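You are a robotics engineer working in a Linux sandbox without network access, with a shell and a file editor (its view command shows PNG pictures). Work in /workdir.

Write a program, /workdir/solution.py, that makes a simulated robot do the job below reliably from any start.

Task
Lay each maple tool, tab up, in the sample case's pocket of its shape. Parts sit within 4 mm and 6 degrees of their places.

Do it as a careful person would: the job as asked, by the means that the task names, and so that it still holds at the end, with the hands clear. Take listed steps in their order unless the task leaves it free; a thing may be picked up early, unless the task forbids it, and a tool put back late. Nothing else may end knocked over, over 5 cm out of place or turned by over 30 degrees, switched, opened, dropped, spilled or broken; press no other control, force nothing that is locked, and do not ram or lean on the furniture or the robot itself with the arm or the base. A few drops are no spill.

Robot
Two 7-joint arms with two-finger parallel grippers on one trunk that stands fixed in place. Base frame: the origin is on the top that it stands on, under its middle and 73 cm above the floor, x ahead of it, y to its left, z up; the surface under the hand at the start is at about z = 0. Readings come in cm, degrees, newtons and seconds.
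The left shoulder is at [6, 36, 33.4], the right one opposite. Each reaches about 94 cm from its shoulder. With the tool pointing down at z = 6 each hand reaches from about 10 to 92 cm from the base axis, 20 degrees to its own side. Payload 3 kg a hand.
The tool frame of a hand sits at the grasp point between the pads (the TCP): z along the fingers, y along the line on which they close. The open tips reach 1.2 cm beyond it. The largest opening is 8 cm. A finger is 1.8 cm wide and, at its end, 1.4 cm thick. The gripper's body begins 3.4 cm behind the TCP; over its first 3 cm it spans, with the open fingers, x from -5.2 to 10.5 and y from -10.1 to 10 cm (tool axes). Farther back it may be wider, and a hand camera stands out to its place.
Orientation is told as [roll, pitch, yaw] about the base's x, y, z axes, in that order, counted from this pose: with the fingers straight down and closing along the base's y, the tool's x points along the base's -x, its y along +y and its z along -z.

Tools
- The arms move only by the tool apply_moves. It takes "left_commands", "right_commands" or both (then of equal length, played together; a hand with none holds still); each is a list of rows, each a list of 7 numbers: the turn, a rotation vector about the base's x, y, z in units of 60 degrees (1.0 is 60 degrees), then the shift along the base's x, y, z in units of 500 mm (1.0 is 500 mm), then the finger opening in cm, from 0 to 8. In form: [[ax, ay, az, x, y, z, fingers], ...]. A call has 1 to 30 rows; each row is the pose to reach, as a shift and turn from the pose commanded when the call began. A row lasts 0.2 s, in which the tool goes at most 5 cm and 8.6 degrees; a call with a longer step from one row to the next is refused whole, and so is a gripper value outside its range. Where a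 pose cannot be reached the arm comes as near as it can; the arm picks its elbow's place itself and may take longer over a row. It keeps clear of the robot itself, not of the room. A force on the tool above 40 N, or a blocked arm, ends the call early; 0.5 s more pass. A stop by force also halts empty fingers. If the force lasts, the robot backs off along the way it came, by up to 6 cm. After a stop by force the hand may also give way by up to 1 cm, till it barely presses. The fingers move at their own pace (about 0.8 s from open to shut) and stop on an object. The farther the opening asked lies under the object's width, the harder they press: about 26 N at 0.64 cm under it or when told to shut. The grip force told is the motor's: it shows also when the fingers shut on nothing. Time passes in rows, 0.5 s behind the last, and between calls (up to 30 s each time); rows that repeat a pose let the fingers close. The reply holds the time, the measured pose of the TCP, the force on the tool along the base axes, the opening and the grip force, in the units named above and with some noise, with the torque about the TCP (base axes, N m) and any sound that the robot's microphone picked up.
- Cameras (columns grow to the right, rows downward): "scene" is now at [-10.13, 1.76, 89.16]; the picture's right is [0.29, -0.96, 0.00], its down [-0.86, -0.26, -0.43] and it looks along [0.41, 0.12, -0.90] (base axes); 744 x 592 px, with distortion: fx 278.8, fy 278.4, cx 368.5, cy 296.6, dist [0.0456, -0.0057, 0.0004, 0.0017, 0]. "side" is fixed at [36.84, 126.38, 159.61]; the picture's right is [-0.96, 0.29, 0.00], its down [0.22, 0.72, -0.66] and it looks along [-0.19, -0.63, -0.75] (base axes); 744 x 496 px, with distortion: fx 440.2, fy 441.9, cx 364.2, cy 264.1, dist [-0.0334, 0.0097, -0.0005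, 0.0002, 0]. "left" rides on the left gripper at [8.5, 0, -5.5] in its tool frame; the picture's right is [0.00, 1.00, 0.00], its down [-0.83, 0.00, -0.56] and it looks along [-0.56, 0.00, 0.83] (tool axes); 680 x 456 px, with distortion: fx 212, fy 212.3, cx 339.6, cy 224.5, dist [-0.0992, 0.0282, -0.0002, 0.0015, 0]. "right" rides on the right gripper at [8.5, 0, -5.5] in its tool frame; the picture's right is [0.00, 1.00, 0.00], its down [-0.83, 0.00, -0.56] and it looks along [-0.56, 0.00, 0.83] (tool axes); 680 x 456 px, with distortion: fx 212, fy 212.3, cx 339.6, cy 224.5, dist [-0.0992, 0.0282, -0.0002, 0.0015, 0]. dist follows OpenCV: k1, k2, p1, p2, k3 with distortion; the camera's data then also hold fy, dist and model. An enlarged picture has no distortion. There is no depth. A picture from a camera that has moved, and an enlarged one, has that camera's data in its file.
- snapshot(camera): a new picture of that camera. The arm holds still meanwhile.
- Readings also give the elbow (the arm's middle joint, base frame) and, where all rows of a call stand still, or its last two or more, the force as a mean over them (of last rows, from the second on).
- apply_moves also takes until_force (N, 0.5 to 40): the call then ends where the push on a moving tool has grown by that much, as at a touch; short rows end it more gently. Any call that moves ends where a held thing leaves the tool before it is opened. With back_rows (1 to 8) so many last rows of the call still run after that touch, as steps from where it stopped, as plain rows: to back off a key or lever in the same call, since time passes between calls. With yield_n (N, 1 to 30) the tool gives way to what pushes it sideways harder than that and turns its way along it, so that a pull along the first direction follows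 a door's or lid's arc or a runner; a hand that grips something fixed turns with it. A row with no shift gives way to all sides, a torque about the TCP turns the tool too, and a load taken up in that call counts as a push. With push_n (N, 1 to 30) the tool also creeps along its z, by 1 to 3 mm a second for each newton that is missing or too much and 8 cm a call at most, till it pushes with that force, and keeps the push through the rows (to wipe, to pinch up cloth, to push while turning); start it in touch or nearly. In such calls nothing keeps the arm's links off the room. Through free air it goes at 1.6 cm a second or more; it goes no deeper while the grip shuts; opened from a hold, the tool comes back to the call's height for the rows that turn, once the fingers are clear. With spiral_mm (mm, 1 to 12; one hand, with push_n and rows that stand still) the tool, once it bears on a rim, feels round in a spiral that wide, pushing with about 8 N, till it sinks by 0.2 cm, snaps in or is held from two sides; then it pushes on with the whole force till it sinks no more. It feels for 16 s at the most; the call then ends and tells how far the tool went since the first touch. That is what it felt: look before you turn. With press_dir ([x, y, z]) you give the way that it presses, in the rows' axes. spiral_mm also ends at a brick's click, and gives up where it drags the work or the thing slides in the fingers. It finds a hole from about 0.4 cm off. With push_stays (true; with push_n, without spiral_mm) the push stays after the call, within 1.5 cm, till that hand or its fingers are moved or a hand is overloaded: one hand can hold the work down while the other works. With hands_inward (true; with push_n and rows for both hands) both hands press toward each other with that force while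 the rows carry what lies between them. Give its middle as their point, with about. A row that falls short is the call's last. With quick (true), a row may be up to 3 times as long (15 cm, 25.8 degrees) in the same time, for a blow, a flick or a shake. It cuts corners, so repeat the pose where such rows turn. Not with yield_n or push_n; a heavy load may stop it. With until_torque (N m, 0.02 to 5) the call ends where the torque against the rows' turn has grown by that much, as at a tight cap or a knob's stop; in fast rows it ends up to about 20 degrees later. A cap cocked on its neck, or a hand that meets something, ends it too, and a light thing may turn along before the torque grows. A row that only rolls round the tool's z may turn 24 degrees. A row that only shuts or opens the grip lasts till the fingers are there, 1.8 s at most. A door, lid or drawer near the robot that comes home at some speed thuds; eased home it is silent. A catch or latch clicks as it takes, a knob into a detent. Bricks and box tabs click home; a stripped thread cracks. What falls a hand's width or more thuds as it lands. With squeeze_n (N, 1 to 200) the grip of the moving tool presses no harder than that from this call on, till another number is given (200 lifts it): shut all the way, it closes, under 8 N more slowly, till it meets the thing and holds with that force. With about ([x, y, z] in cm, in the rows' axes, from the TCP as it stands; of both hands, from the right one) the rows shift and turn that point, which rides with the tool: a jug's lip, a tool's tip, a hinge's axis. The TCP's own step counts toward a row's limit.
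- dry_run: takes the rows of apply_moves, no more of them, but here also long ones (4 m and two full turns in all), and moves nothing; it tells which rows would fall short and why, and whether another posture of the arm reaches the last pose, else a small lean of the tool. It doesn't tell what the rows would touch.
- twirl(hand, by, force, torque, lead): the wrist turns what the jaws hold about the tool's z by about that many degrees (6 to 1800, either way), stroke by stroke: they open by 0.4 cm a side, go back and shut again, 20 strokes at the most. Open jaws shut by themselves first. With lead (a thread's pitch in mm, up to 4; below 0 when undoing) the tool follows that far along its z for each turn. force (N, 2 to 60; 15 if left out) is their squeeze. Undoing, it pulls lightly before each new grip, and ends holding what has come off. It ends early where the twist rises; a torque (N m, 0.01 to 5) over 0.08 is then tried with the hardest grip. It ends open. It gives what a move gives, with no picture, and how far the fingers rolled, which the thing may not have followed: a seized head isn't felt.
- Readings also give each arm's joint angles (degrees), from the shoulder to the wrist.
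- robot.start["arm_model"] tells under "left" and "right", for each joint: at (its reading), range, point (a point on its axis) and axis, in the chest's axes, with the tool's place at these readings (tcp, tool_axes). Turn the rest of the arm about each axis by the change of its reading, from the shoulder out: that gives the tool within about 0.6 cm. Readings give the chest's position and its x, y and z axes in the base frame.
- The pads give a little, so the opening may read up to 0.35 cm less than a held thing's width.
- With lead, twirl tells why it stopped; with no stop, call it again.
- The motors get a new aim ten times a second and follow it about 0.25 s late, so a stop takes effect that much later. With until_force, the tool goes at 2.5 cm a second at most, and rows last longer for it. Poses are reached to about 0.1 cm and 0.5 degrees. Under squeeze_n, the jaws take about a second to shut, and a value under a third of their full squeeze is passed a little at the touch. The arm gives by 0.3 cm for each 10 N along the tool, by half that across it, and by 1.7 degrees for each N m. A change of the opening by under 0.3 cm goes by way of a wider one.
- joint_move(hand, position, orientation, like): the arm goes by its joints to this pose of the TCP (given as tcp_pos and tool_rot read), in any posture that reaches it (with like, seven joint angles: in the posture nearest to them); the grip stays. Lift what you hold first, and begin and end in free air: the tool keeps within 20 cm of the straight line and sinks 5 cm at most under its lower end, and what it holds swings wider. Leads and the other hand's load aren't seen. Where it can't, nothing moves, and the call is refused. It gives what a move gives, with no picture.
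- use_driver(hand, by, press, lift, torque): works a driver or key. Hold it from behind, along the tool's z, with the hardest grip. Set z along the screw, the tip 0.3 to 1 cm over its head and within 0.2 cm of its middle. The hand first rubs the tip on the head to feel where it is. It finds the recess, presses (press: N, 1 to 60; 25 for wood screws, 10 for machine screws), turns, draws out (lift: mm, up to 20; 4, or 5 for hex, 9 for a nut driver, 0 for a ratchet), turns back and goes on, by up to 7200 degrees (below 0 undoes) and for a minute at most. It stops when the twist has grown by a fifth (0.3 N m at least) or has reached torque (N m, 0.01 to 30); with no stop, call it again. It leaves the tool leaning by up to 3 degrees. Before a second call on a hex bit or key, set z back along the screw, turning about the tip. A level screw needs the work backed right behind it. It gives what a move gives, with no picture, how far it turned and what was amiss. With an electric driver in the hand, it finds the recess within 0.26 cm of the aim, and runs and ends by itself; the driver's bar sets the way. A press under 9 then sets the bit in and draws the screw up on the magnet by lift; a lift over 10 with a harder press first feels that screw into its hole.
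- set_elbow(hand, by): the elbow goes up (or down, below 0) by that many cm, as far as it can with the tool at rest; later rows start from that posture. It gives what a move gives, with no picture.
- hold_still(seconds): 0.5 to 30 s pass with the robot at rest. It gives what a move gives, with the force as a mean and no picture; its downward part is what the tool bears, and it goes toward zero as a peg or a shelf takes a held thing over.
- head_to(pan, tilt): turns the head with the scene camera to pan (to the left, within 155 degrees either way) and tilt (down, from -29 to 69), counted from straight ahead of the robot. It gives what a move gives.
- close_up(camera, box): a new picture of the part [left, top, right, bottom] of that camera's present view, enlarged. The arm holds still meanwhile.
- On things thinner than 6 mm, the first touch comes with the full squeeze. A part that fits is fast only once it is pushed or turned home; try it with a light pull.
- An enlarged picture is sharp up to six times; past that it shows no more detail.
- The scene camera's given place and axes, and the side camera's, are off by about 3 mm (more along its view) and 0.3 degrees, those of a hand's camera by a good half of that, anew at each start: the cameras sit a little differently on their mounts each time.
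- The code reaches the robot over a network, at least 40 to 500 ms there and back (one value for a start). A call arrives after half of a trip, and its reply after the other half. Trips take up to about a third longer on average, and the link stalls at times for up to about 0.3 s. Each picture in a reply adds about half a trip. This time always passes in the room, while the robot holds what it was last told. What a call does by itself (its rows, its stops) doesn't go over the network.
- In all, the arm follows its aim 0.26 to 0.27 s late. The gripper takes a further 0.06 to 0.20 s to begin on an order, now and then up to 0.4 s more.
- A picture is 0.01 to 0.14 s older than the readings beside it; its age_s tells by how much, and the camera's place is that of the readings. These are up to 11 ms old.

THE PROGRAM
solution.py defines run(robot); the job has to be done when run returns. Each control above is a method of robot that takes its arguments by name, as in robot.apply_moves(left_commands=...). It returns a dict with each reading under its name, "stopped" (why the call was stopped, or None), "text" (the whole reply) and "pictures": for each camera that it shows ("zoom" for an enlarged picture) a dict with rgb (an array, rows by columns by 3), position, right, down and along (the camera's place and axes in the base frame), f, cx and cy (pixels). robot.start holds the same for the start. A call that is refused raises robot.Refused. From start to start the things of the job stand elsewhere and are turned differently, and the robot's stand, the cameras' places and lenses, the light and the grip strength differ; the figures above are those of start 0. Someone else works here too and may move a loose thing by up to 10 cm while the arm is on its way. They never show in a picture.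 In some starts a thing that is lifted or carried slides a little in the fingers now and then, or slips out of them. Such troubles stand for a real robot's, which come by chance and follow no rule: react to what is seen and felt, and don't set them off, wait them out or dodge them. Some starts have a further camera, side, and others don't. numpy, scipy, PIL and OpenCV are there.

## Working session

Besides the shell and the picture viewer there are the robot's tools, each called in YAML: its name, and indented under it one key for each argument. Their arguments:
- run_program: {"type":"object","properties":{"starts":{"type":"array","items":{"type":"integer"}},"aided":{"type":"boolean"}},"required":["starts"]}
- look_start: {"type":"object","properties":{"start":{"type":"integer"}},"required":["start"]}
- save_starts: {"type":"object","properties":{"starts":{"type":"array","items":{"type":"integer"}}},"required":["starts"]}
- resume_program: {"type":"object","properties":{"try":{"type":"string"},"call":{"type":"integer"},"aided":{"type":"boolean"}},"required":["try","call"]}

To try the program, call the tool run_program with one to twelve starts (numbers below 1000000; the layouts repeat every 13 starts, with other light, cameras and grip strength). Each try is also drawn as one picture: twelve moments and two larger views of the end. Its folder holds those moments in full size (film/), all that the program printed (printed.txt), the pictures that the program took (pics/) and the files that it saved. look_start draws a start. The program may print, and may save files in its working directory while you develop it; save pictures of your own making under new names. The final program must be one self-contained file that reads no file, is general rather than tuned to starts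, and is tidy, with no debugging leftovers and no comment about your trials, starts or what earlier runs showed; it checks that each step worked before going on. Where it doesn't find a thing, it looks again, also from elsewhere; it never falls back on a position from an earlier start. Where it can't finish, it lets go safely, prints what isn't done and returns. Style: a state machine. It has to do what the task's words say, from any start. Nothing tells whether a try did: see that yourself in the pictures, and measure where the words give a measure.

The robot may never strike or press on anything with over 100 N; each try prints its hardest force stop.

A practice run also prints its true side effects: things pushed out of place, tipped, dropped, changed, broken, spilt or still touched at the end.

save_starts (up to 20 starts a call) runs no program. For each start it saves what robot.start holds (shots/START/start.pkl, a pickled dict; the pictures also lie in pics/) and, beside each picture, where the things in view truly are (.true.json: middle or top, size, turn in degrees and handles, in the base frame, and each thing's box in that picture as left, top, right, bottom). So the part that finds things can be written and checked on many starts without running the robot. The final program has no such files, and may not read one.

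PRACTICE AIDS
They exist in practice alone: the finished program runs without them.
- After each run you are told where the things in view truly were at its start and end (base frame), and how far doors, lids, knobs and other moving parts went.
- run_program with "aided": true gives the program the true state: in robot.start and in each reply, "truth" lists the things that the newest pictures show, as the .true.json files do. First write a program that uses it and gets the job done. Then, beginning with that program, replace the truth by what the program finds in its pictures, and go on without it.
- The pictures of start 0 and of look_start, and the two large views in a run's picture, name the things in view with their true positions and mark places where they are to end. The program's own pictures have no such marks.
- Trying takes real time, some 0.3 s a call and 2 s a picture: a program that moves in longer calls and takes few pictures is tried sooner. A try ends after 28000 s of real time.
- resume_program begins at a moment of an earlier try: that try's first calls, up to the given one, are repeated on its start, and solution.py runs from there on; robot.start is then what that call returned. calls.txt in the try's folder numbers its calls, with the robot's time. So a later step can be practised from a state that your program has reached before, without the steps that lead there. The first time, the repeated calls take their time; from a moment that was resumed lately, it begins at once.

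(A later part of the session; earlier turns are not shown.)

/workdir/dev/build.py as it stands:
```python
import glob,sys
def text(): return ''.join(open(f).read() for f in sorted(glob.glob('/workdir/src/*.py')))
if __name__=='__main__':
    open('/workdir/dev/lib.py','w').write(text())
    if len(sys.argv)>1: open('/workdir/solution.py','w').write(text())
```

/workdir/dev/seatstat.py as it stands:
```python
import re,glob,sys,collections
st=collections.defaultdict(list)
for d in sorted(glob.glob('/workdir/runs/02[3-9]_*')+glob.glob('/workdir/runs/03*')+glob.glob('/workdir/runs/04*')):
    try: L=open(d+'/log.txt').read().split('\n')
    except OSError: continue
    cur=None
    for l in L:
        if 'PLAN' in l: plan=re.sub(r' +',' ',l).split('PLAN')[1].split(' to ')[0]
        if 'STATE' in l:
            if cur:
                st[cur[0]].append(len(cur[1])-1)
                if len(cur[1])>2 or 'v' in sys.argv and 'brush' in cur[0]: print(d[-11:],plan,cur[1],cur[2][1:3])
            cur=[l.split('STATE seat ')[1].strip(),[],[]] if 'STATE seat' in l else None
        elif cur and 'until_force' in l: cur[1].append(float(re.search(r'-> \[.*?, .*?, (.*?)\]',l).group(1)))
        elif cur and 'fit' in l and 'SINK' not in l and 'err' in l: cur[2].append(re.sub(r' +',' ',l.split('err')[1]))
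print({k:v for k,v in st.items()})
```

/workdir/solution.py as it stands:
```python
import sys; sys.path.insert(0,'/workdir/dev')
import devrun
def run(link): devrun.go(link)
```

```bash
cd /workdir; export OMP_NUM_THREADS=1 OPENBLAS_NUM_THREADS=1; grep -n -E "leant|SETBACK|Error" runs/032_start*/log.txt | cut -c1-220; python dev/seatstat.py 2>&1 | tail -12
```

```text
runs/032_start57/log.txt:174:   # SETBACK carry the left hand was stopped: stopped in row 10 (left hand): the held thing left the tool; the commanded pose is now the measured one
runs/032_start57/log.txt:276:   # SETBACK approach the left hand fell short by 2.6 cm and 5 degrees
runs/032_start57/log.txt:743:   # SETBACK grasp right hand would fall short: row 1, 2, 3, 6, 7, 8, 9, 10, 11, 12, 13, 14, 15, 16, 17, 18, 19, 20, 21, 22 (row 1: the arm would meet the robot's body; short by 0.4 cm and 1.
runs/032_start57/log.txt:782:   # SETBACK approach the right hand fell short by 2.0 cm and 5 degrees
runs/032_start57/log.txt:835:   # SETBACK carry the left hand was stopped: stopped in row 1 (left hand): the held thing left the tool; the commanded pose is now the measured one
runs/032_start57/log.txt:974:   # SETBACK carry the left hand was stopped: stopped in row 18 (left hand): the held thing left the tool; the commanded pose is now the measured one
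031_start43  dusting brush left w 0.8 gcost 0.0 slant 0 [9.46, 8.74, 8.71, 8.77, 8.72, 8.7, 8.76] [' [ 0.02 0.26 0. -0.1 0.4 0.06] tilt 0', ' [0.02 0.28 0.03 0.4 0. 0.06] tilt 0']
031_start45  mallet left w 4.0 gcost 3.0 slant 0 [9.48, 8.67, 7.52] [' [ 0.02 0.14 0.05 0.2 -0.1 0.35] tilt 0', ' [ 0.02 0.07 -0.03 0.2 -0.1 -0.05] tilt 0']
031_start45  ring spanner left w 0.8 gcost 0.0 slant 0 [9.81, 8.83, 7.67] [' [ 0.04 -0.06 0.02 -0.1 -0.2 -0.25] tilt 1', ' [ 0.03 0.04 0.08 -0.2 -0.2 -0.07] tilt 1']
031_start46  ring spanner left w 0.8 gcost 3.3 slant 40 [9.75, 7.81, 7.8] [' [ 0.01 -0.12 0.38 0.3 -0.08 -0.15] tilt 0']
031_start47  magnifier right w 3.2 gcost 7.2 slant 50 [9.83, 8.95, 7.77] [' [-0.13 -0.02 0.05 0.13 -0.1 -0.31] tilt 0', ' [-0.06 -0.09 -0.03 0.19 -0.1 0.02] tilt 0']
031_start47  clamp right w 3.5 gcost 3.0 slant 0 [9.62, 8.92, 8.94, 8.93, 8.94, 8.92, 7.76] [' [-0.05 -0.03 0.16 -0.2 -0. 0.45] tilt 2', ' [-0.12 -0.06 0.18 0.3 0. 0.09] tilt 2']
031_start47  pocket level right w 0.8 gcost 9.5 slant 19 [10.74, 9.86, 8.7] [' [ 0.02 -0.21 0.02 0.53 0.06 179.33] tilt 1', ' [ 0.04 -0.16 -0.04 0.53 -0.1 179.27] tilt 1']
031_start48  magnifier right w 0.8 gcost 0.8 slant 10 [10.52, 9.34, 8.33] [' [-0. 0.04 -0.48 -0.3 -0.4 0.27] tilt 4']
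032_start51  clamp left w 3.5 gcost 5.5 slant 30 [10.25, 9.22, 8.09] [' [ 0.02 -0.05 -0.36 -0.26 -0.2 -0.13] tilt 4', ' [-0.05 0.03 -0.36 0.26 0.2 0.26] tilt 4']
032_start51  dusting brush left w 0.8 gcost 0.0 slant 0 [9.46, 8.71, 7.56] [' [ 0.01 0.22 0.02 -0. -0.1 -0.2 ] tilt 0', ' [-0.01 0.14 0.02 -0. 0.2 0.05] tilt 0']
032_start57  clamp left w 3.5 gcost 4.7 slant 20 [9.8, 8.11, 7.86] [' [ 0.15 -0.02 0.27 0. 0.1 -0.38] tilt 4']
{'pliers': [3, 1, 1, 1, 1, 1, 2, 1, 1, 1, 1, 1, 1, 1, 1, 1, 1, 1, 1, 1], 'dusting brush': [1, 1, 7, 5, 1, 1, 4, 1, 4, 1, 1, 6, 1, 1, 1, 1, 1, 1, 2, 1, 1], 'stubby driver': [1, 1, 1, 1, 1, 1, 1, 1, 1, 1, 1, 1, 1, 1, 1, 1, 1, 1, 1], 'mallet': [1, 1, 1, 1, 1, 1, 1, 4, 1, 1, 1, 2, 1, 1, 1, 1, 1, 1, 1], 'open spanner': [1, 1, 1, 1, 2, 1, 1, 2, 1, 1, 1, 1, 1, 1, 1, 1, 1, 1, 1], 'ring spanner': [1, 1, 1, 1, 1, 1, 1, 1, 1, 1, 1, 2, 2, 1, 1, 1, 1, 1, 1], 'tape measure': [2, 1, 1, 1, 1, 1, 1, 1, 1, 1, 5, 1, 1, 1, 1, 1, 1, 1, 1, 1], 'magnifier': [1, 1, 1, 1, 1, 1, 1, 3, 1, 1, 1, 1, 1, 2, 2, 1, 1, 1, 1], 'plumb bob': [3, 1, 3, 1, 1, 1, 1, 1, 1, 1, 4, 1, 1, 1, 1, 1, 1, 1, 1], 'clamp': [1, 1, 1, 1, 1, 2, 1, 1, 1, 1, 2, 1, 1, 6, 1, 1, 2, 1, 2], 'pocket level': [1, 6, 6, 1, 1, 1, 1, 2, 1, 1, 1, 1, 4, 1, 1, 1, 2, 1, 1, 1, 1, 1], 'angle key': [1, 1, 1, 1, 1, 1, 1, 2, 1, 1, 1, 1, 1, 1, 1, 1, 1, 1, 1, 1], 'try square': [1, 3, 1, 1, 1, 1, 1, 1, 1, 1, 1, 1, 1, 1, 1, 1, 1, 1, 1, 1]}
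```

View /workdir/runs/032_start57/film.png

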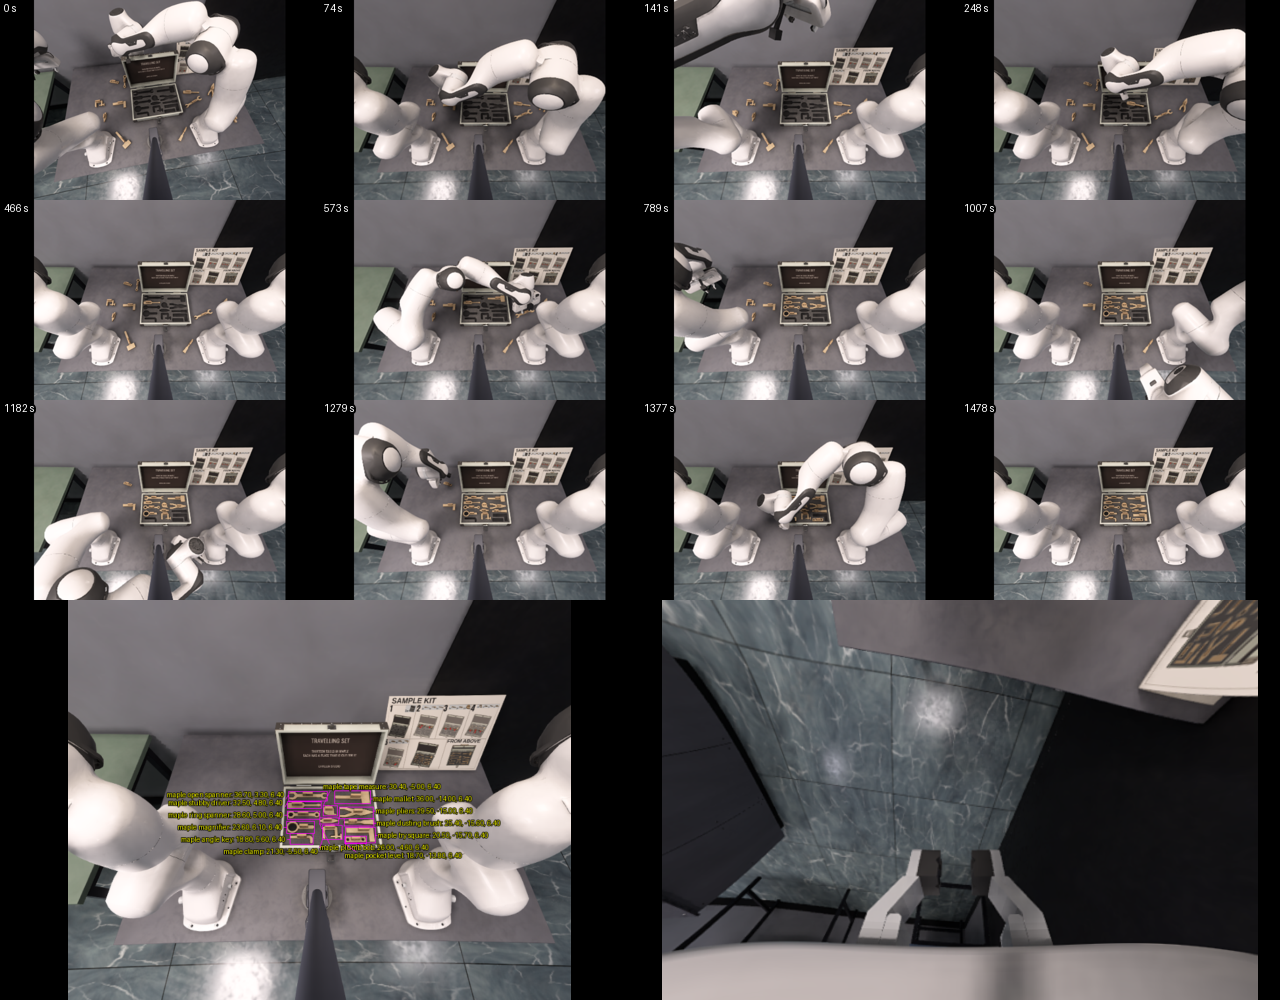

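```bash
cd /workdir; export OMP_NUM_THREADS=1 OPENBLAS_NUM_THREADS=1; cp -r src src_032; python dev/build.py x; wc solution.py; awk 'length>120' solution.py | wc -l; grep -n -E "open\(|pickle|truth|import |start [0-9]|layout|trial|debug|TODO" solution.py | head -20; python -m pyflakes solution.py 2>&1 | head; python -c "import solution; print('ok')"
```

```text
  2311  14286 119861 solution.py
0
14:import copy
15:import itertools
16:from contextlib import suppress
17:from dataclasses import dataclass, replace
19:import cv2
20:import numpy as np
21:from scipy.ndimage import gaussian_filter, map_coordinates
22:from scipy.spatial import cKDTree
23:from scipy.spatial.transform import Rotation
1026:            trials = np.repeat(poses, 8, 0) @ shift(*changes[:3]) @ turn(*changes[3:])
1027:            scores = gathered(trials).reshape(-1, 8)
1028:            poses = trials[8 * np.arange(len(poses)) + scores.argmax(1)]
python3.13: No module named pyflakes
ok
```

```bash
cd /workdir; cat src/60_job.py
```

```text
# ---------------------------------------------------------------- the job

TOUCH, BUMP, PRESS = 3.0, 6.0, 8.0
MOST_ATTEMPTS, MOST_LOOKS, MOST_SETBACKS = 10, 30, 50


class Job:
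    """A state machine: each state is a method that gives the next one."""

    def __init__(self, link):
        self.robot, self.scene = Robot(link), Scene()
        self.observer = Observer(self.robot, self.scene)
        self.calibrated = False
        self.transfer = None
        self.held = None  # the tool's pose in the hand
        self.failed = {shape: [] for shape in SHAPES}
        self.attempts = {shape: 0 for shape in SHAPES}
        self.doubted = {}  # where a hand has last looked for each tool in vain
        self.setbacks = self.looks = self.inspections = 0

    def run(self):
        state = self.clear_view
        while state is not None:
            try:
                state = state()
            except (Setback, ValueError, IndexError, cv2.error) as setback:  # the latter from a useless picture
                print(f"{state.__name__}: {setback}")
                self.setbacks += 1
                state = self.recover if self.setbacks < MOST_SETBACKS + 5 else self.report

    # ---- helpers

    def travel(self, hand, joints, carried=None, bounds=()):
        """Take an arm to a posture, with the other one out of its way and well over whatever lies about."""
        robot = self.robot
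        if joints is not PARKED:
            self.park(other(hand))
        carried = hand_spheres(robot.jaws[hand]) if carried is None else carried
        centres, radii = ARMS[hand].spheres([robot.joints(hand), joints], carried)
        lowest = (centres[..., 2] - radii)[:, -len(carried):].min()
        robot.travel(hand, joints, [*self.scene.boxes(), *self.scene.litter(lowest - 0.5), *bounds], carried)

    def park(self, *hands):
        for hand in hands:
            if apart(self.robot.tcp(hand), ARMS[hand].tcp(PARKED))[0] > 3:
                self.travel(hand, PARKED)

    def visit(self, hands, points, distances, slants, earlier=(), weights=None):
        """Take one of the hands to where its camera sees these points. Gives that hand, or None."""
        weights = np.ones(len(points)) if weights is None else weights
        for _ in range(3):
            found = weights.any() and self.observer.viewpoint(hands, points, weights, distances, slants, earlier)
            if found:
                with suppress(NoWay):
                    self.travel(*found)
                    return found[0]
        return None

    def lose(self, shape, point):
        self.scene.lose(shape, point)
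        self.looks = 0

    def planner(self, shape, pose):
        """A planner for the tool at this pose. Only as a last resort may it carry the tool past the table's edge."""
        bounds = [self.scene.bounds(pose)] if self.inspections < 2 else []
        return Planner(self.scene, shape, self.failed[shape], bounds, self.robot.rng)

    def gripping(self):
        return self.held is not None and self.robot.width(self.transfer.hand) > 0.35

    def measure_held(self, least_slide=np.inf, guesses=()):
        """Look how the tool sits in the fingers, as expected or at one of the guesses. Tells whether it was made out.

        A smaller slide than the one given is taken for none."""
        hand, shape = self.transfer.hand, self.transfer.shape
        tcp = self.robot.tcp(hand)
        pose = tcp @ self.held
        view = self.observer.tool_close_up(hand, shape, pose)
        slid = fit_shape([view], shape, pose, SINKING, WIDE_REACHES).pose
        starts = [slid if apart(slid, pose)[0] > least_slide else pose, *guesses]
        matches = [fit_shape([view], shape, start, LYING if guesses else GRIPPED, SOFT_REACHES) for start in starts]
        match = max(matches, key=lambda match: match.score)
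        found = match.good(seen=0.1, agreement=0.6)
        if found:
            self.held = inverse(tcp) @ match.pose
        return found

    def take_hold(self, entry):
        """Shut the fingers, which stand at this pose, on the tool. Tells whether they hold it."""
        robot, hand, grasp = self.robot, self.transfer.hand, self.transfer.grasp
        robot.set_jaws(hand, 0)
        self.held = inverse(robot.tcp(hand)) @ entry @ inverse(grasp.pose)
        stages = between(grasp.pose, grasp.entry, int(apart(grasp.pose, grasp.entry)[1] / 8))
        askew = [entry @ inverse(stage) for stage in stages]
        excess = (robot.width(hand) - grasp.width) / (0.35 + 0.1 * grasp.width)
        return excess > -1 and (self.measure_held(guesses=askew) and bool(askew) or excess < 1)

    def lower(self, goal, force=TOUCH):
        """Lower the held tool to a pose, or until it touches. Gives the height of its underside."""
        hand = self.transfer.hand
        self.robot.glide(hand, [raised(goal, -0.4) @ inverse(self.held)], stride=0.2, until_force=force)
        if not self.gripping():
            raise Setback(f"the {self.transfer.shape.name} has left the fingers")
        return (self.robot.tcp(hand) @ self.held)[2, 3]

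    # ---- states: getting to know the table

    def clear_view(self):
        """Take both hands up and aside, over anything that may stand on the table."""
        robot = self.robot
        unknown = [Box(np.eye(4), *span) for span in (
            ([25, -80, 0], [90, 80, 33]), ([70, -300, 0], [90, 300, 200]), ([-20, -90, 0], [80, 90, 8]))]
        for hand in HANDS:
            x, _, z = robot.tcp(hand)[:3, 3]
            lifted = raised(robot.tcp(hand), max(38 - z, 0))
            robot.glide(hand, [lifted, nudged(lifted, [min(48 - x, 0), 0, 0])])
        for hand in sorted(HANDS, key=lambda hand: ARMS[hand].mirror * robot.tcp(hand)[1, 3]):
            robot.travel(hand, PARKED, unknown, hand_spheres(robot.jaws[hand]))
        return self.find_case

    def find_case(self):
        """Turn the head until it sees the case."""
        for pan, tilt in ((0, 62), (25, 55), (-25, 55), (0, 45)):
            self.robot.call("head_to", pan=pan, tilt=tilt)
            view = self.robot.snapshot("scene", [])
            if self.observer.locate_case(view):
                self.observer.locate_leaflet(view)
                return self.survey if self.calibrated else self.calibrate
        print("The sample case was not found.")
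        return self.report

    def calibrate(self):
        """Look at the pockets from several sides, to learn where exactly the case and the hands' cameras are."""
        robot, scene, views = self.robot, self.scene, {hand: [] for hand in HANDS}
        scene.put_case(raised(scene.case, -scene.case[2, 3]))
        points = place(scene.case, POCKET_RIMS[::25, :3]) + 0.1 * UP
        for hand in HANDS:
            while len(views[hand]) < 4 and self.visit([hand], points, (13, 24), (0, 40), views[hand]):
                views[hand].append(robot.snapshot(hand, scene.furniture()))
            if not views[hand]:
                raise Setback(f"the {hand} hand cannot look into the case")
        fits = [fit_rim(views[hand], POCKET_RIMS, scene.case, ON_TABLE, MOUNT_SPREAD, WIDE_REACHES) for hand in HANDS]
        if min(agreement for _, _, agreement in fits) < CASE_AGREEMENT:
            raise Setback("the hands' cameras do not see the case where the head's camera does")
        scene.put_case(between(fits[0][0], fits[1][0], 2)[0])
        for hand in HANDS:
            robot.mounts[hand] = fit_rim(views[hand], POCKET_RIMS, scene.case, FIXED, MOUNT_SPREAD, WIDE_REACHES)[1]
        self.park(*HANDS)
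        close = self.observer.case_close_up(robot.snapshot("scene", []), scene.case)
        robot.mounts["scene"] = fit_rim([close], POCKET_RIMS, scene.case, FIXED, 2 * MOUNT_SPREAD, WIDE_REACHES)[1]
        self.calibrated = True
        return self.survey

    def survey(self):
        """Look over the table from the head."""
        scene = self.scene
        self.park(*HANDS)
        view = self.robot.snapshot("scene", [])
        case, _, agreement = fit_rim([self.observer.case_close_up(view, scene.case)], POCKET_RIMS, scene.case, ON_TABLE)
        if agreement < CASE_AGREEMENT:
            print("The sample case is not where it was.")
            self.setbacks += 1
            return self.find_case if self.setbacks < MOST_SETBACKS else self.report
        if np.greater(apart(case, scene.case), (0.08, 0.3)).any():
            scene.put_case(case)
        self.observer.locate_leaflet(view)
        self.observer.look("scene")
        return self.choose

    def search(self):
        """Look with a hand where a missing tool may be."""
        scene = self.scene
        spots = scene.spots()
        weights = scene.curiosity * np.all([box.distance(spots) > 0.2 for box in scene.boxes()], 0)
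        hand = self.visit(HANDS, spots[weights > 0], (18, 38), (0, 50), weights=weights[weights > 0])
        if hand is None:
            scene.curiosity[:] = 1
            return self.survey
        self.observer.look(hand)
        return self.choose

    def examine(self):
        """Look from several sides at wood that could not be made out."""
        observer, point, views = self.observer, self.scene.puzzles.pop(), []
        points = block(point + 2 * UP, (3, 3, 1))
        for count in range(1, 6):
            hand = self.visit(HANDS, points, (14, 28), (10, 55), views)
            if hand is None:
                break
            views.append(observer.spot_close_up(hand, self.robot.lens(hand), point))
            patch = observer.patch_near(views[-1], point, 6)
            if patch is None and count == 1:
                break
            if patch is not None and count > 1 and observer.identify_flat(views, patch):
                break
            if count > 2 and observer.identify_stray(views, point):
                break
        return self.choose

    # ---- states: moving a tool

    def choose(self):
        """Find what is missing, then take the next tool for which there is a way."""
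        scene, self.transfer = self.scene, None
        if self.setbacks >= MOST_SETBACKS:
            return self.retire
        if scene.missing and self.looks < MOST_LOOKS:
            self.looks += 1
            return self.examine if scene.puzzles else self.search
        for shape in SHAPES:
            if shape in scene.tools and shape not in scene.seated and self.attempts[shape] < MOST_ATTEMPTS:
                self.transfer = self.planner(shape, scene.tools[shape]).plan()
                if self.transfer:
                    self.attempts[shape] += 1
                    return self.approach
        return self.inspect

    def approach(self):
        """Bring the open hand over the tool, and look where exactly the tool is."""
        scene, transfer = self.scene, self.transfer
        hand, shape, expected = transfer.hand, transfer.shape, scene.tools[transfer.shape]
        self.robot.set_jaws(hand, transfer.grasp.opening)
        self.travel(hand, transfer.posture)
        match = fit_shape([self.observer.tool_close_up(hand, shape, expected)], shape, expected)
        distance, angle = apart(match.pose, expected)
        found_twice = shape in self.doubted and apart(self.doubted[shape], expected)[0] < 0.6  # it lies in poor light
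        agreement = 0.35 if found_twice else 0.65 if slant(expected) < 1 else 0.45
        if not match.good(seen=0.2, agreement=agreement) or distance > 1.2:
            print(f"The {shape.name} is not where it was.")
            self.doubted[shape] = expected
            self.lose(shape, expected[:3, 3])
            self.observer.look(hand)
            return self.choose
        scene.note(shape, match.pose)
        return self.grasp if distance < 0.6 and angle < 6 else self.choose

    def grasp(self):
        """Go down to the tool, shut the fingers on it and lift it."""
        robot, scene, transfer = self.robot, self.scene, self.transfer
        hand, shape, grasp = transfer.hand, transfer.shape, transfer.grasp
        standoff, entry = scene.tools[shape] @ [grasp.standoff, grasp.entry]
        onward = [] if transfer.path is None else [*transfer.path[1::2], transfer.target @ grasp.pose]
        trail = ARMS[hand].follow(robot.joints(hand), [standoff, entry])[0][0]
        if robot.space(hand, scene.furniture()).link_room(trail).min() < -0.5:
            raise Setback(f"the {hand} arm would come too near to something")
        robot.rehearse(hand, [standoff, entry, standoff, *onward])
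        robot.move(hand, between(standoff, entry, 5)[1:2])
        robot.glide(hand, [entry], stride=0.5, until_force=BUMP)
        if apart(robot.tcp(hand), entry)[0] > 0.45 or not self.take_hold(entry):
            self.held = None
            robot.set_jaws(hand, grasp.opening)
            self.lose(shape, entry[:3, 3])
            robot.move(hand, [standoff], stride=1.2)
            raise Setback(f"the fingers did not get hold of the {shape.name}")
        del scene.tools[shape]
        robot.move(hand, [standoff], stride=1.2)
        if apart(inverse(self.held), grasp.pose)[1] < 8:
            return self.carry
        transfer.grasp = replace(grasp, pose=inverse(self.held), width=robot.width(hand))
        return self.take_back

    def carry(self):
        """Take the tool over its target: level if that can be, else by the joints."""
        robot, transfer = self.robot, self.transfer
        hand, space = transfer.hand, robot.space(transfer.hand, self.scene.boxes() + transfer.bounds)
        for _ in range(12):
            joints, path = robot.joints(hand), transfer.path
            if path is None or space.room_along(joints, path, transfer.load).min() < -0.4:
                if not any(transfer.find_path(space, joints, room, robot.rng) for room in sorted(HEADROOMS[:2] * 3)):
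                    break
            robot.move(hand, transfer.path[:18])
            transfer.path = transfer.path[18:]
            if not len(transfer.path):
                return self.seat if transfer.to_pocket else self.set_down
        self.travel(hand, transfer.ends[0], transfer.load, transfer.bounds)
        return self.seat if transfer.to_pocket else self.set_down

    def seat(self):
        """Lower the tool into its pocket; where it meets the foam instead, line it up anew."""
        robot, hand, seat = self.robot, self.transfer.hand, self.transfer.target
        self.measure_held(least_slide=0.27)
        robot.glide(hand, [raised(seat, POCKET_DEPTH + 0.8) @ inverse(self.held)], stride=0.7, until_force=TOUCH)
        for retry, offset in enumerate(((0, 0), (0, 0), (0.22, 0), (-0.22, 0), (0, 0.2), (0, -0.2))):
            if not (self.gripping() and self.measure_held(least_slide=0 if retry else 0.27)):
                raise Setback(f"the {self.transfer.shape.name} does not sit in the fingers as it should")
            goal = seat @ shift(*offset)
            robot.settle(hand, raised(goal, POCKET_DEPTH + 0.5) @ inverse(self.held), self.held[:3, 3])
            height = self.lower(goal)
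            if POCKET_FLOOR + 0.3 < height < FOAM_TOP - 0.3:
                height = self.lower(goal, PRESS)
            if height < POCKET_FLOOR + 0.45:
                return self.release
            robot.move(hand, [raised(goal, POCKET_DEPTH + 0.7) @ inverse(self.held)])
        raise Setback(f"the {self.transfer.shape.name} does not go into its pocket")

    def set_down(self):
        """Lower the tool onto the table."""
        self.lower(self.transfer.target)
        return self.release

    def release(self):
        """Let go, rise, and look how the tool lies."""
        robot, scene, transfer = self.robot, self.scene, self.transfer
        hand, shape, target, self.held = transfer.hand, transfer.shape, transfer.target, None
        robot.set_jaws(hand, transfer.grasp.width + RELEASE_PLAY)
        target = scene.tools[shape] = target if transfer.to_pocket else shape.resting(target)
        robot.move(hand, [raised(robot.tcp(hand), hover_height(target))], stride=1.2)
        view = self.observer.tool_close_up(hand, shape, target)
        if transfer.to_pocket:
            if self.observer.confirm_seated([view], shape):
                print(f"The {shape.name} is in its pocket.")
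                return self.choose
        else:
            match = fit_shape([view], shape, target)
            if match.good(seen=0.2):
                scene.note(shape, match.pose)
                return self.survey
        self.lose(shape, target[:3, 3])
        scene.puzzles.append(target[:3, 3])
        return self.choose

    # ---- states: after a setback

    def recover(self):
        """Free the hand if it was at work, else look round anew."""
        if self.transfer is not None:
            self.failed[self.transfer.shape].append(self.transfer)
            return self.take_back if self.gripping() and self.transfer.to_pocket else self.let_go
        if self.setbacks >= MOST_SETBACKS:
            return self.retire
        return self.survey if self.calibrated else self.clear_view

    def take_back(self):
        """Return the tool to the table, to take it anew from there."""
        transfer = self.transfer = replace(self.transfer, target=np.eye(4))
        robot, hand = self.robot, transfer.hand
        pose = robot.tcp(hand) @ self.held
        if self.scene.over_case(pose[:3, 3]):
            robot.move(hand, [raised(robot.tcp(hand), max(CARRY_HEIGHT - pose[2, 3], 0))], stride=1.2)
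        back = self.planner(transfer.shape, pose).way_back(transfer, robot.joints(hand))
        self.transfer = back or transfer
        return self.carry if back else self.let_go

    def let_go(self):
        """Put down what the hand may still hold right where it is, free the hand and look round."""
        robot, hand, shape = self.robot, self.transfer.hand, self.transfer.shape
        for _ in range(4 if self.gripping() else 0):
            before = robot.tcp(hand)
            height = place(before @ self.held, shape.corners)[:, 2].min()
            robot.glide(hand, [raised(before, -height - 0.4)], stride=0.4, until_force=TOUCH)
            if not self.gripping() or apart(robot.tcp(hand), before)[0] < 0.6:
                break
        if robot.jaws[hand] == 0:
            robot.set_jaws(hand, self.transfer.grasp.width + PICK_PLAY)
            self.lose(shape, robot.tcp(hand)[:3, 3])
        self.transfer = self.held = None
        space, rise = robot.space(hand, self.scene.boxes()), [robot.tcp(hand), raised(robot.tcp(hand), STANDOFF)]
        room = space.room_along(robot.joints(hand), rise, hand_spheres(robot.jaws[hand]))
        if room[1] > min(room[0], 0):
            robot.glide(hand, rise[1:], stride=1.2, until_force=BUMP)
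        self.observer.look(hand)
        return self.survey

    # ---- states: ending

    def inspect(self):
        """See that every tool still lies in its pocket, and go back for any that does not."""
        scene, observer = self.scene, self.observer
        self.park(*HANDS)
        self.inspections += 1
        self.failed = {shape: [] for shape in SHAPES}
        view = observer.case_close_up(self.robot.snapshot("scene", []), scene.case)
        for shape in [shape for shape in SHAPES if shape in scene.seated]:
            if not observer.confirm_seated([view], shape):
                scene.puzzles.append(scene.tools[shape][:3, 3])
                self.lose(shape, scene.puzzles[-1])
        done = len(scene.seated) == len(SHAPES)
        return self.report if done or self.inspections > 3 else self.choose

    def retire(self):
        """Give up, with the hands out of the way."""
        self.park(*HANDS)
        return self.report

    def report(self):
        """Tell what is not done. This is the last state."""
        left = [shape.name for shape in SHAPES if shape not in self.scene.seated]
        print(f"Not in the case: {', '.join(left)}." if left else "All tools are in their pockets.")


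def run(robot):
    Job(robot).run()
```

run_program:
  starts: [58,59,60,61,62,63]

```text
start 58: the program ran to its end; ended at 802 s after 507 calls; force stops 0; side effects: none; picture: runs/033_start58/film.png
truly, at the start (base frame, cm): maple open spanner middle [33.3, -73.1, 1.8], turned 153.0 degrees; maple mallet middle [12.2, -15.9, 1.8], turned 110.0 degrees; maple stubby driver middle [9.6, -55.3, 1.8], turned -123.0 degrees; maple tape measure middle [15.1, 23.4, 1.8], turned 29.0 degrees; maple pliers middle [25.3, -49.5, 1.8], turned -63.0 degrees; maple ring spanner middle [36.1, 7.6, 1.8], turned 119.0 degrees; maple plumb bob middle [38.3, 27.0, 1.8], turned 111.0 degrees; maple dusting brush middle [46.0, -45.1, 1.8], turned 145.0 degrees; maple magnifier middle [36.6, -56.7, 1.8], turned 2.0 degrees; maple clamp middle [12.9, 13.8, 1.8], turned -2.0 degrees; maple try square middle [52.6, 4.9, 1.8], turned 12.0 degrees; maple angle key middle [28.0, -64.1, 1.8], turned -174.0 degrees; maple pocket level middle [50.1, 18.7, 1.8], turned -71.0 degrees; sample case lid middle [51.9, -20.0, 18.5], turned to 102.0 degrees (shut 0.0, open 102.0); leaflet middle [65.1, -58.6, 13.3], turned -90.0 degrees; sample case middle [32.5, -20.0, 3.2], turned -90.0 degrees
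truly, at the end (base frame, cm): maple open spanner middle [41.8, -11.7, 6.4], turned -90.0 degrees; maple mallet middle [40.9, -29.1, 6.4], turned -90.0 degrees; maple stubby driver middle [37.7, -10.2, 6.4], turned -90.0 degrees; maple tape measure middle [35.4, -20.0, 6.4], turned -90.0 degrees; maple pliers middle [34.5, -30.2, 6.4], turned -90.0 degrees; maple ring spanner middle [33.6, -10.1, 6.4], turned -90.0 degrees; maple plumb bob middle [31.0, -19.7, 6.4], turned -90.0 degrees; maple dusting brush middle [30.3, -30.6, 6.4], turned -89.0 degrees; maple magnifier middle [28.6, -8.9, 6.4], turned -90.0 degrees; maple clamp middle [26.4, -20.4, 6.4], turned -90.0 degrees; maple try square middle [25.6, -30.9, 6.4], turned -90.0 degrees; maple angle key middle [24.0, -9.4, 6.4], turned -90.0 degrees; maple pocket level middle [23.5, -28.9, 6.4], turned 90.0 degrees; red tape gun middle [25.0, 98.4, 2.9], turned 10.0 degrees
truly, parts that move: sample case lid turns from 0 (shut) to 102 (open) degrees: 102 at the start, 102 to 102 on the way, 102 at the end; sample case latch turns from 0 (shut) to 125 (open) degrees: 125 at the start, 125 to 125 on the way, 125 at the end
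The stubby driver is in its pocket.
The mallet is in its pocket.
The open spanner is not where it was.
The open spanner is in its pocket.
The ring spanner is in its pocket.
The pliers is in its pocket.
The tape measure is in its pocket.
The magnifier is in its pocket.
The plumb bob is in its pocket.
The clamp is in its pocket.
The dusting brush is in its pocket.
The pocket level is in its pocket.
The angle key is in its pocket.
The try square is in its pocket.
All tools are in their pockets.

start 59: the program ran to its end; ended at 805 s after 479 calls; force stops 0; side effects: none; picture: runs/033_start59/film.png
truly, at the start (base frame, cm): maple open spanner middle [14.8, -8.0, 1.8], turned 103.0 degrees; maple mallet middle [7.0, 57.5, 1.8], turned -168.0 degrees; maple stubby driver middle [32.6, -9.5, 1.8], turned 0.0 degrees; maple tape measure middle [13.0, 25.4, 1.8], turned -73.0 degrees; maple pliers middle [33.3, -22.9, 1.8], turned -99.0 degrees; maple ring spanner middle [62.0, 53.1, 1.8], turned 114.0 degrees; maple plumb bob middle [24.3, 48.5, 1.8], turned -33.0 degrees; maple dusting brush middle [42.7, -25.9, 1.8], turned 63.0 degrees; maple magnifier middle [47.5, -7.2, 1.8], turned 48.0 degrees; maple clamp middle [54.8, 40.0, 1.8], turned 113.0 degrees; maple try square middle [36.1, 43.2, 1.8], turned -180.0 degrees; maple angle key middle [19.4, -24.8, 1.8], turned 37.0 degrees; maple pocket level middle [43.8, 53.1, 1.8], turned -177.0 degrees; sample case lid middle [51.9, 20.0, 18.5], turned to 102.0 degrees (shut 0.0, open 102.0); sample case middle [32.5, 20.0, 3.2], turned -90.0 degrees; leaflet middle [66.6, -24.9, 13.3], turned -91.0 degrees
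truly, at the end (base frame, cm): maple open spanner middle [41.8, 28.3, 6.4], turned -90.0 degrees; maple mallet middle [40.9, 10.9, 6.4], turned -90.0 degrees; maple stubby driver middle [37.6, 29.9, 6.4], turned -90.0 degrees; maple tape measure middle [35.4, 20.0, 6.4], turned -90.0 degrees; maple pliers middle [34.4, 10.1, 6.4], turned -90.0 degrees; maple ring spanner middle [33.6, 30.0, 6.4], turned -90.0 degrees; maple plumb bob middle [31.1, 20.3, 6.4], turned -90.0 degrees; maple dusting brush middle [30.2, 9.4, 6.4], turned -90.0 degrees; maple magnifier middle [28.5, 31.1, 6.4], turned -90.0 degrees; maple clamp middle [26.3, 19.7, 6.4], turned -90.0 degrees; maple try square middle [25.6, 9.3, 6.4], turned -90.0 degrees; maple angle key middle [23.9, 30.4, 6.4], turned -90.0 degrees; maple pocket level middle [23.5, 11.1, 6.4], turned 90.0 degrees
truly, parts that move: sample case lid turns from 0 (shut) to 102 (open) degrees: 102 at the start, 102 to 102 on the way, 102 at the end; sample case latch turns from 0 (shut) to 125 (open) degrees: 125 at the start, 125 to 125 on the way, 125 at the end
The stubby driver is in its pocket.
The mallet is in its pocket.
The open spanner is in its pocket.
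The ring spanner is in its pocket.
The pliers is in its pocket.
The tape measure is in its pocket.
The magnifier is in its pocket.
The plumb bob is in its pocket.
The clamp is in its pocket.
The dusting brush is in its pocket.
The pocket level is in its pocket.
The angle key is in its pocket.
The try square is in its pocket.
All tools are in their pockets.

start 60: the program ran to its end; ended at 998 s after 548 calls; force stops 0; side effects: none; picture: runs/033_start60/film.png
truly, at the start (base frame, cm): maple open spanner middle [11.9, -21.5, 1.8], turned -78.0 degrees; maple mallet middle [21.7, 45.8, 1.8], turned 3.0 degrees; maple stubby driver middle [41.3, -47.3, 1.8], turned -53.0 degrees; maple tape measure middle [5.6, 23.0, 1.8], turned 4.0 degrees; maple pliers middle [38.6, -31.1, 1.8], turned -71.0 degrees; maple ring spanner middle [31.1, 28.5, 1.8], turned 85.0 degrees; maple plumb bob middle [42.3, 23.6, 1.8], turned -8.0 degrees; maple dusting brush middle [22.7, -25.8, 1.8], turned -124.0 degrees; maple magnifier middle [19.5, -50.6, 1.8], turned 78.0 degrees; maple clamp middle [45.7, 34.5, 1.8], turned 91.0 degrees; maple try square middle [48.6, 47.1, 1.8], turned 159.0 degrees; maple angle key middle [19.6, -36.9, 1.8], turned -63.0 degrees; maple pocket level middle [17.5, 24.1, 1.8], turned -35.0 degrees; sample case lid middle [51.9, 0.0, 18.5], turned to 102.0 degrees (shut 0.0, open 102.0); sample case middle [32.5, 0.0, 3.2], turned -90.0 degrees
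truly, at the end (base frame, cm): maple open spanner middle [41.9, 8.4, 6.4], turned -90.0 degrees; maple mallet middle [40.9, -9.0, 6.4], turned -90.0 degrees; maple stubby driver middle [37.7, 9.8, 6.4], turned -89.0 degrees; maple tape measure middle [35.5, 0.0, 6.4], turned -91.0 degrees; maple pliers middle [34.5, -10.0, 6.4], turned -90.0 degrees; maple ring spanner middle [33.5, 9.9, 6.4], turned -90.0 degrees; maple plumb bob middle [31.0, 0.4, 6.4], turned -90.0 degrees; maple dusting brush middle [30.3, -10.5, 6.4], turned -90.0 degrees; maple magnifier middle [28.6, 11.0, 6.4], turned -90.0 degrees; maple clamp middle [26.4, -0.4, 6.4], turned -90.0 degrees; maple try square middle [25.6, -10.8, 6.4], turned -90.0 degrees; maple angle key middle [23.8, 10.6, 6.4], turned -91.0 degrees; maple pocket level middle [23.6, -8.8, 6.4], turned 90.0 degrees
truly, parts that move: sample case lid turns from 0 (shut) to 102 (open) degrees: 102 at the start, 102 to 102 on the way, 102 at the end; sample case latch turns from 0 (shut) to 125 (open) degrees: 125 at the start, 125 to 125 on the way, 125 at the end
The stubby driver is in its pocket.
The mallet is in its pocket.
The open spanner is in its pocket.
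The ring spanner is in its pocket.
The pliers is in its pocket.
The tape measure is in its pocket.
The magnifier is in its pocket.
The plumb bob is in its pocket.
The clamp is in its pocket.
The dusting brush is in its pocket.
The pocket level is in its pocket.
The angle key is in its pocket.
carry: the left hand was stopped: stopped in row 18 (left hand): the held thing left the tool; the commanded pose is now the measured one
The try square is in its pocket.
All tools are in their pockets.

start 61: the program ran to its end; ended at 871 s after 518 calls; force stops 0; side effects: none; picture: runs/033_start61/film.png
truly, at the start (base frame, cm): maple open spanner middle [22.9, -30.0, 1.8], turned -82.0 degrees; maple mallet middle [11.7, 23.6, 1.8], turned 2.0 degrees; maple stubby driver middle [29.1, -29.0, 1.8], turned 93.0 degrees; maple tape measure middle [28.3, 43.0, 1.8], turned -143.0 degrees; maple pliers middle [35.6, -28.3, 1.8], turned 84.0 degrees; maple ring spanner middle [61.7, 24.8, 1.8], turned 125.0 degrees; maple plumb bob middle [56.8, 36.8, 1.8], turned -15.0 degrees; maple dusting brush middle [9.4, -21.3, 1.8], turned -50.0 degrees; maple magnifier middle [40.4, -40.6, 1.8], turned -160.0 degrees; maple clamp middle [52.1, 49.4, 1.8], turned 137.0 degrees; maple try square middle [38.4, 32.5, 1.8], turned -49.0 degrees; maple angle key middle [50.0, -19.4, 1.8], turned 70.0 degrees; maple pocket level middle [56.1, 7.7, 1.8], turned -46.0 degrees; sample case lid middle [51.9, 0.0, 18.5], turned to 102.0 degrees (shut 0.0, open 102.0); sample case middle [32.5, 0.0, 3.2], turned -90.0 degrees
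truly, at the end (base frame, cm): maple open spanner middle [41.8, 8.3, 6.4], turned -90.0 degrees; maple mallet middle [40.9, -9.1, 6.4], turned -89.0 degrees; maple stubby driver middle [37.6, 9.7, 6.4], turned -91.0 degrees; maple tape measure middle [35.5, -0.1, 6.4], turned -90.0 degrees; maple pliers middle [34.5, -10.1, 6.4], turned -90.0 degrees; maple ring spanner middle [33.6, 9.8, 6.4], turned -90.0 degrees; maple plumb bob middle [31.0, 0.4, 6.4], turned -90.0 degrees; maple dusting brush middle [30.3, -10.7, 6.4], turned -90.0 degrees; maple magnifier middle [28.7, 11.1, 6.4], turned -90.0 degrees; maple clamp middle [26.4, -0.5, 6.4], turned -90.0 degrees; maple try square middle [25.6, -10.8, 6.4], turned -90.0 degrees; maple angle key middle [24.0, 10.5, 6.4], turned -90.0 degrees; maple pocket level middle [23.6, -8.8, 6.4], turned 90.0 degrees
truly, parts that move: sample case lid turns from 0 (shut) to 102 (open) degrees: 102 at the start, 102 to 102 on the way, 102 at the end; sample case latch turns from 0 (shut) to 125 (open) degrees: 125 at the start, 125 to 125 on the way, 125 at the end
The stubby driver is in its pocket.
The mallet is in its pocket.
The open spanner is in its pocket.
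The ring spanner is in its pocket.
The pliers is in its pocket.
The tape measure is in its pocket.
The magnifier is in its pocket.
The plumb bob is in its pocket.
The clamp is in its pocket.
The dusting brush is in its pocket.
The pocket level is in its pocket.
The angle key is in its pocket.
carry: the left hand was stopped: stopped in row 18 (left hand): the held thing left the tool; the commanded pose is now the measured one
The try square is in its pocket.
All tools are in their pockets.

start 62: the program ran to its end; ended at 990 s after 547 calls; force stops 0; side effects: none; picture: runs/033_start62/film.png
truly, at the start (base frame, cm): maple open spanner middle [14.0, -1.9, 1.8], turned -95.0 degrees; maple mallet middle [22.3, 46.4, 1.8], turned -19.0 degrees; maple stubby driver middle [2.5, -15.2, 1.8], turned -71.0 degrees; maple tape measure middle [24.9, 59.0, 1.8], turned 48.0 degrees; maple pliers middle [32.8, -9.7, 1.8], turned -27.0 degrees; maple ring spanner middle [2.8, 53.5, 1.8], turned 158.0 degrees; maple plumb bob middle [51.8, 65.9, 1.8], turned -21.0 degrees; maple dusting brush middle [43.6, -6.8, 1.8], turned -74.0 degrees; maple magnifier middle [38.2, -21.6, 1.8], turned 101.0 degrees; maple clamp middle [36.8, 54.6, 1.8], turned -113.0 degrees; maple try square middle [46.4, 48.2, 1.8], turned -85.0 degrees; maple angle key middle [34.1, -31.2, 1.8], turned 162.0 degrees; maple pocket level middle [37.9, 67.8, 1.8], turned 129.0 degrees; sample case lid middle [51.9, 20.0, 18.5], turned to 102.0 degrees (shut 0.0, open 102.0); leaflet middle [65.8, -13.0, 13.3], turned -89.0 degrees; sample case middle [32.5, 20.0, 3.2], turned -90.0 degrees
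truly, at the end (base frame, cm): maple open spanner middle [41.9, 28.3, 6.4], turned -90.0 degrees; maple mallet middle [40.9, 11.0, 6.4], turned -90.0 degrees; maple stubby driver middle [37.6, 29.9, 6.4], turned -90.0 degrees; maple tape measure middle [35.5, 19.9, 6.4], turned -90.0 degrees; maple pliers middle [34.5, 10.1, 6.4], turned -90.0 degrees; maple ring spanner middle [33.5, 29.9, 6.4], turned -90.0 degrees; maple plumb bob middle [31.0, 20.4, 6.4], turned -90.0 degrees; maple dusting brush middle [30.3, 9.6, 6.4], turned -90.0 degrees; maple magnifier middle [28.6, 30.9, 6.4], turned -90.0 degrees; maple clamp middle [26.4, 19.5, 6.4], turned -90.0 degrees; maple try square middle [25.5, 9.2, 6.4], turned -90.0 degrees; maple angle key middle [23.8, 30.5, 6.4], turned -90.0 degrees; maple pocket level middle [23.7, 11.1, 6.4], turned -90.0 degrees
truly, parts that move: sample case lid turns from 0 (shut) to 102 (open) degrees: 102 at the start, 102 to 102 on the way, 102 at the end; sample case latch turns from 0 (shut) to 125 (open) degrees: 125 at the start, 125 to 125 on the way, 125 at the end
The stubby driver is in its pocket.
The mallet is not where it was.
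The mallet is in its pocket.
The open spanner is in its pocket.
carry: the left hand was stopped: stopped in row 1 (left hand): the held thing left the tool; the commanded pose is now the measured one
The ring spanner is in its pocket.
The pliers is in its pocket.
The tape measure is in its pocket.
The magnifier is in its pocket.
The plumb bob is in its pocket.
The clamp is in its pocket.
The dusting brush is in its pocket.
The pocket level is in its pocket.
The angle key is in its pocket.
carry: the left hand was stopped: stopped in row 16 (left hand): the held thing left the tool; the commanded pose is now the measured one
The try square is in its pocket.
All tools are in their pockets.

start 63: the program ran to its end; ended at 750 s after 455 calls; force stops 0; side effects: none; picture: runs/033_start63/film.png
truly, at the start (base frame, cm): maple open spanner middle [8.6, -16.1, 1.8], turned 107.0 degrees; maple mallet middle [26.7, 34.6, 1.8], turned 172.0 degrees; maple stubby driver middle [32.3, -32.8, 1.8], turned 101.0 degrees; maple tape measure middle [29.8, 52.2, 1.8], turned -48.0 degrees; maple pliers middle [43.8, -22.7, 1.8], turned 177.0 degrees; maple ring spanner middle [8.6, 18.2, 1.8], turned -25.0 degrees; maple plumb bob middle [42.8, 23.1, 1.8], turned 138.0 degrees; maple dusting brush middle [43.6, -31.9, 1.8], turned 166.0 degrees; maple magnifier middle [39.1, -50.9, 1.8], turned -3.0 degrees; maple clamp middle [50.0, 40.0, 1.8], turned 36.0 degrees; maple try square middle [65.4, 25.7, 1.8], turned 82.0 degrees; maple angle key middle [21.5, -53.3, 1.8], turned 8.0 degrees; maple pocket level middle [30.9, 24.8, 1.8], turned -174.0 degrees; sample case lid middle [51.9, 0.0, 18.5], turned to 102.0 degrees (shut 0.0, open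 102.0); sample case middle [32.5, 0.0, 3.2], turned -90.0 degrees
truly, at the end (base frame, cm): maple open spanner middle [41.7, 8.3, 6.4], turned -90.0 degrees; maple mallet middle [40.9, -9.1, 6.4], turned -90.0 degrees; maple stubby driver middle [37.6, 9.8, 6.4], turned -90.0 degrees; maple tape measure middle [35.5, -0.2, 6.4], turned -90.0 degrees; maple pliers middle [34.4, -10.0, 6.4], turned -90.0 degrees; maple ring spanner middle [33.6, 9.8, 6.4], turned -90.0 degrees; maple plumb bob middle [31.0, 0.4, 6.4], turned -90.0 degrees; maple dusting brush middle [30.4, -10.5, 6.4], turned -90.0 degrees; maple magnifier middle [28.7, 11.1, 6.4], turned -90.0 degrees; maple clamp middle [26.4, -0.4, 6.4], turned -90.0 degrees; maple try square middle [25.5, -10.7, 6.4], turned -90.0 degrees; maple angle key middle [23.9, 10.4, 6.4], turned -90.0 degrees; maple pocket level middle [23.6, -8.9, 6.4], turned -90.0 degrees
truly, parts that move: sample case lid turns from 0 (shut) to 102 (open) degrees: 102 at the start, 102 to 102 on the way, 102 at the end; sample case latch turns from 0 (shut) to 125 (open) degrees: 125 at the start, 125 to 125 on the way, 125 at the end
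The stubby driver is in its pocket.
The mallet is not where it was.
The mallet is in its pocket.
The open spanner is in its pocket.
The ring spanner is in its pocket.
The pliers is in its pocket.
The tape measure is in its pocket.
The magnifier is in its pocket.
The plumb bob is in its pocket.
The clamp is in its pocket.
The dusting brush is in its pocket.
The pocket level is in its pocket.
The angle key is in its pocket.
The try square is in its pocket.
All tools are in their pockets.
```

```bash
cd /workdir; ls runs/033_start60; grep -n -i "left the tool" runs/*/printed.txt | cut -c1-120 | tail -40; sed -n 1,200p src/10_shapes.py | grep -n -i -A6 -E "level|try square"
```

```text
calls.txt
film
film.png
pics
printed.txt
solution.py
runs/014_start14/printed.txt:3:grasp: the right hand was stopped: stopped in row 4 (right hand): the held thing left the
runs/014_start14/printed.txt:4:carry: the right hand was stopped: stopped in row 14 (right hand): the held thing left th
runs/014_start14/printed.txt:9:carry: the left hand was stopped: stopped in row 13 (left hand): the held thing left the 
runs/014_start18/printed.txt:1:carry: the left hand was stopped: stopped in row 14 (left hand): the held thing left the 
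runs/014_start18/printed.txt:15:carry: the right hand was stopped: stopped in row 18 (right hand): the held thing left t
runs/015_start14/printed.txt:2:carry: the right arm was stopped: stopped (right hand): the held thing left the tool; the
runs/015_start14/printed.txt:6:carry: the right hand was stopped: stopped in row 18 (right hand): the held thing left th
runs/015_start14/printed.txt:7:carry: the left hand was stopped: stopped in row 15 (left hand): the held thing left the 
runs/015_start18/printed.txt:2:carry: the right hand was stopped: stopped in row 16 (right hand): the held thing left th
runs/015_start18/printed.txt:3:carry: the left hand was stopped: stopped in row 14 (left hand): the held thing left the 
runs/024_start8/printed.txt:17:carry: the left hand was stopped: stopped in row 15 (left hand): the held thing left the 
runs/024_start8/printed.txt:29:carry: the left hand was stopped: stopped in row 9 (left hand): the held thing left the t
runs/026_start31/printed.txt:12:carry: the left arm was stopped: stopped (left hand): the held thing left the tool; the 
runs/026_start36/printed.txt:8:carry: the left hand was stopped: stopped in row 13 (left hand): the held thing left the 
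runs/026_start36/printed.txt:16:carry: the right hand was stopped: stopped in row 1 (right hand): the held thing left th
runs/026_start36/printed.txt:17:carry: the right hand was stopped: stopped in row 3 (right hand): the held thing left th
runs/027_start49/printed.txt:8:carry: the right hand was stopped: stopped in row 8 (right hand): the held thing left the
runs/031_start48/printed.txt:12:carry: the left hand was stopped: stopped in row 15 (left hand): the held thing left the
runs/031_start48/printed.txt:14:carry: the right hand was stopped: stopped in row 15 (right hand): the held thing left t
runs/032_start57/printed.txt:1:carry: the left hand was stopped: stopped in row 10 (left hand): the held thing left the 
runs/032_start57/printed.txt:14:carry: the left hand was stopped: stopped in row 1 (left hand): the held thing left the 
runs/032_start57/printed.txt:16:carry: the left hand was stopped: stopped in row 18 (left hand): the held thing left the
runs/033_start60/printed.txt:13:carry: the left hand was stopped: stopped in row 18 (left hand): the held thing left the
runs/033_start61/printed.txt:13:carry: the left hand was stopped: stopped in row 18 (left hand): the held thing left the
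runs/033_start62/printed.txt:5:carry: the left hand was stopped: stopped in row 1 (left hand): the held thing left the t
runs/033_start62/printed.txt:15:carry: the left hand was stopped: stopped in row 16 (left hand): the held thing left the
116:            levels = np.arange(heights[0] + 0.2, heights[1], 0.3)
117:            uprights = np.array([(*corner, level) for corner in sharp for level in levels])
118-            self.add_edges(uprights.reshape(-1, 3), np.tile(UP, (len(uprights), 1)))
119-        self.faces += faces
120-
121-    def add_edges(self, points, directions):
122-        self.edge_points = np.vstack([self.edge_points, points])
123-        self.edge_directions = np.vstack([self.edge_directions, directions])
--
152:    Shape("pocket level", (88.9, -89), (0, 0, 30), mirrored([(38, 10), (-38, 10)]),
153-          [ring(-27.5, 5.5, 12), ring(27.5, 5.5, 12)], reversible=True),
154-    Shape("angle key", (-105.3, -86.8), (1.7, 10, 34),
155-          [(41.4, 5), (31.5, 15.1)] + arc(-36.2, 9.9, 5.2, 90, 270, 6) + [(27.5, 4.7), (31, 1)]
156-          + arc(36.2, -9.9, 5.2, 180, 360, 6)),
157:    Shape("try square", (107.9, -70), (13, 17, 39.5), [(50, 27), (-50, 27), (-50, 7), (31, 7), (31, -27), (50, -27)]),
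158-]
159-
160-
161-# The case's frame is on the table under its middle: x runs along the hinge to the right, y toward the hinge.
162-CASE_HALF, CASE_HEIGHT, CASE_RIM = np.array([18.0, 13.1]), 6.4, 1.0
163-LID_HINGE = shift(0, 13.5, 6.5) @ turn(x=-12)
```

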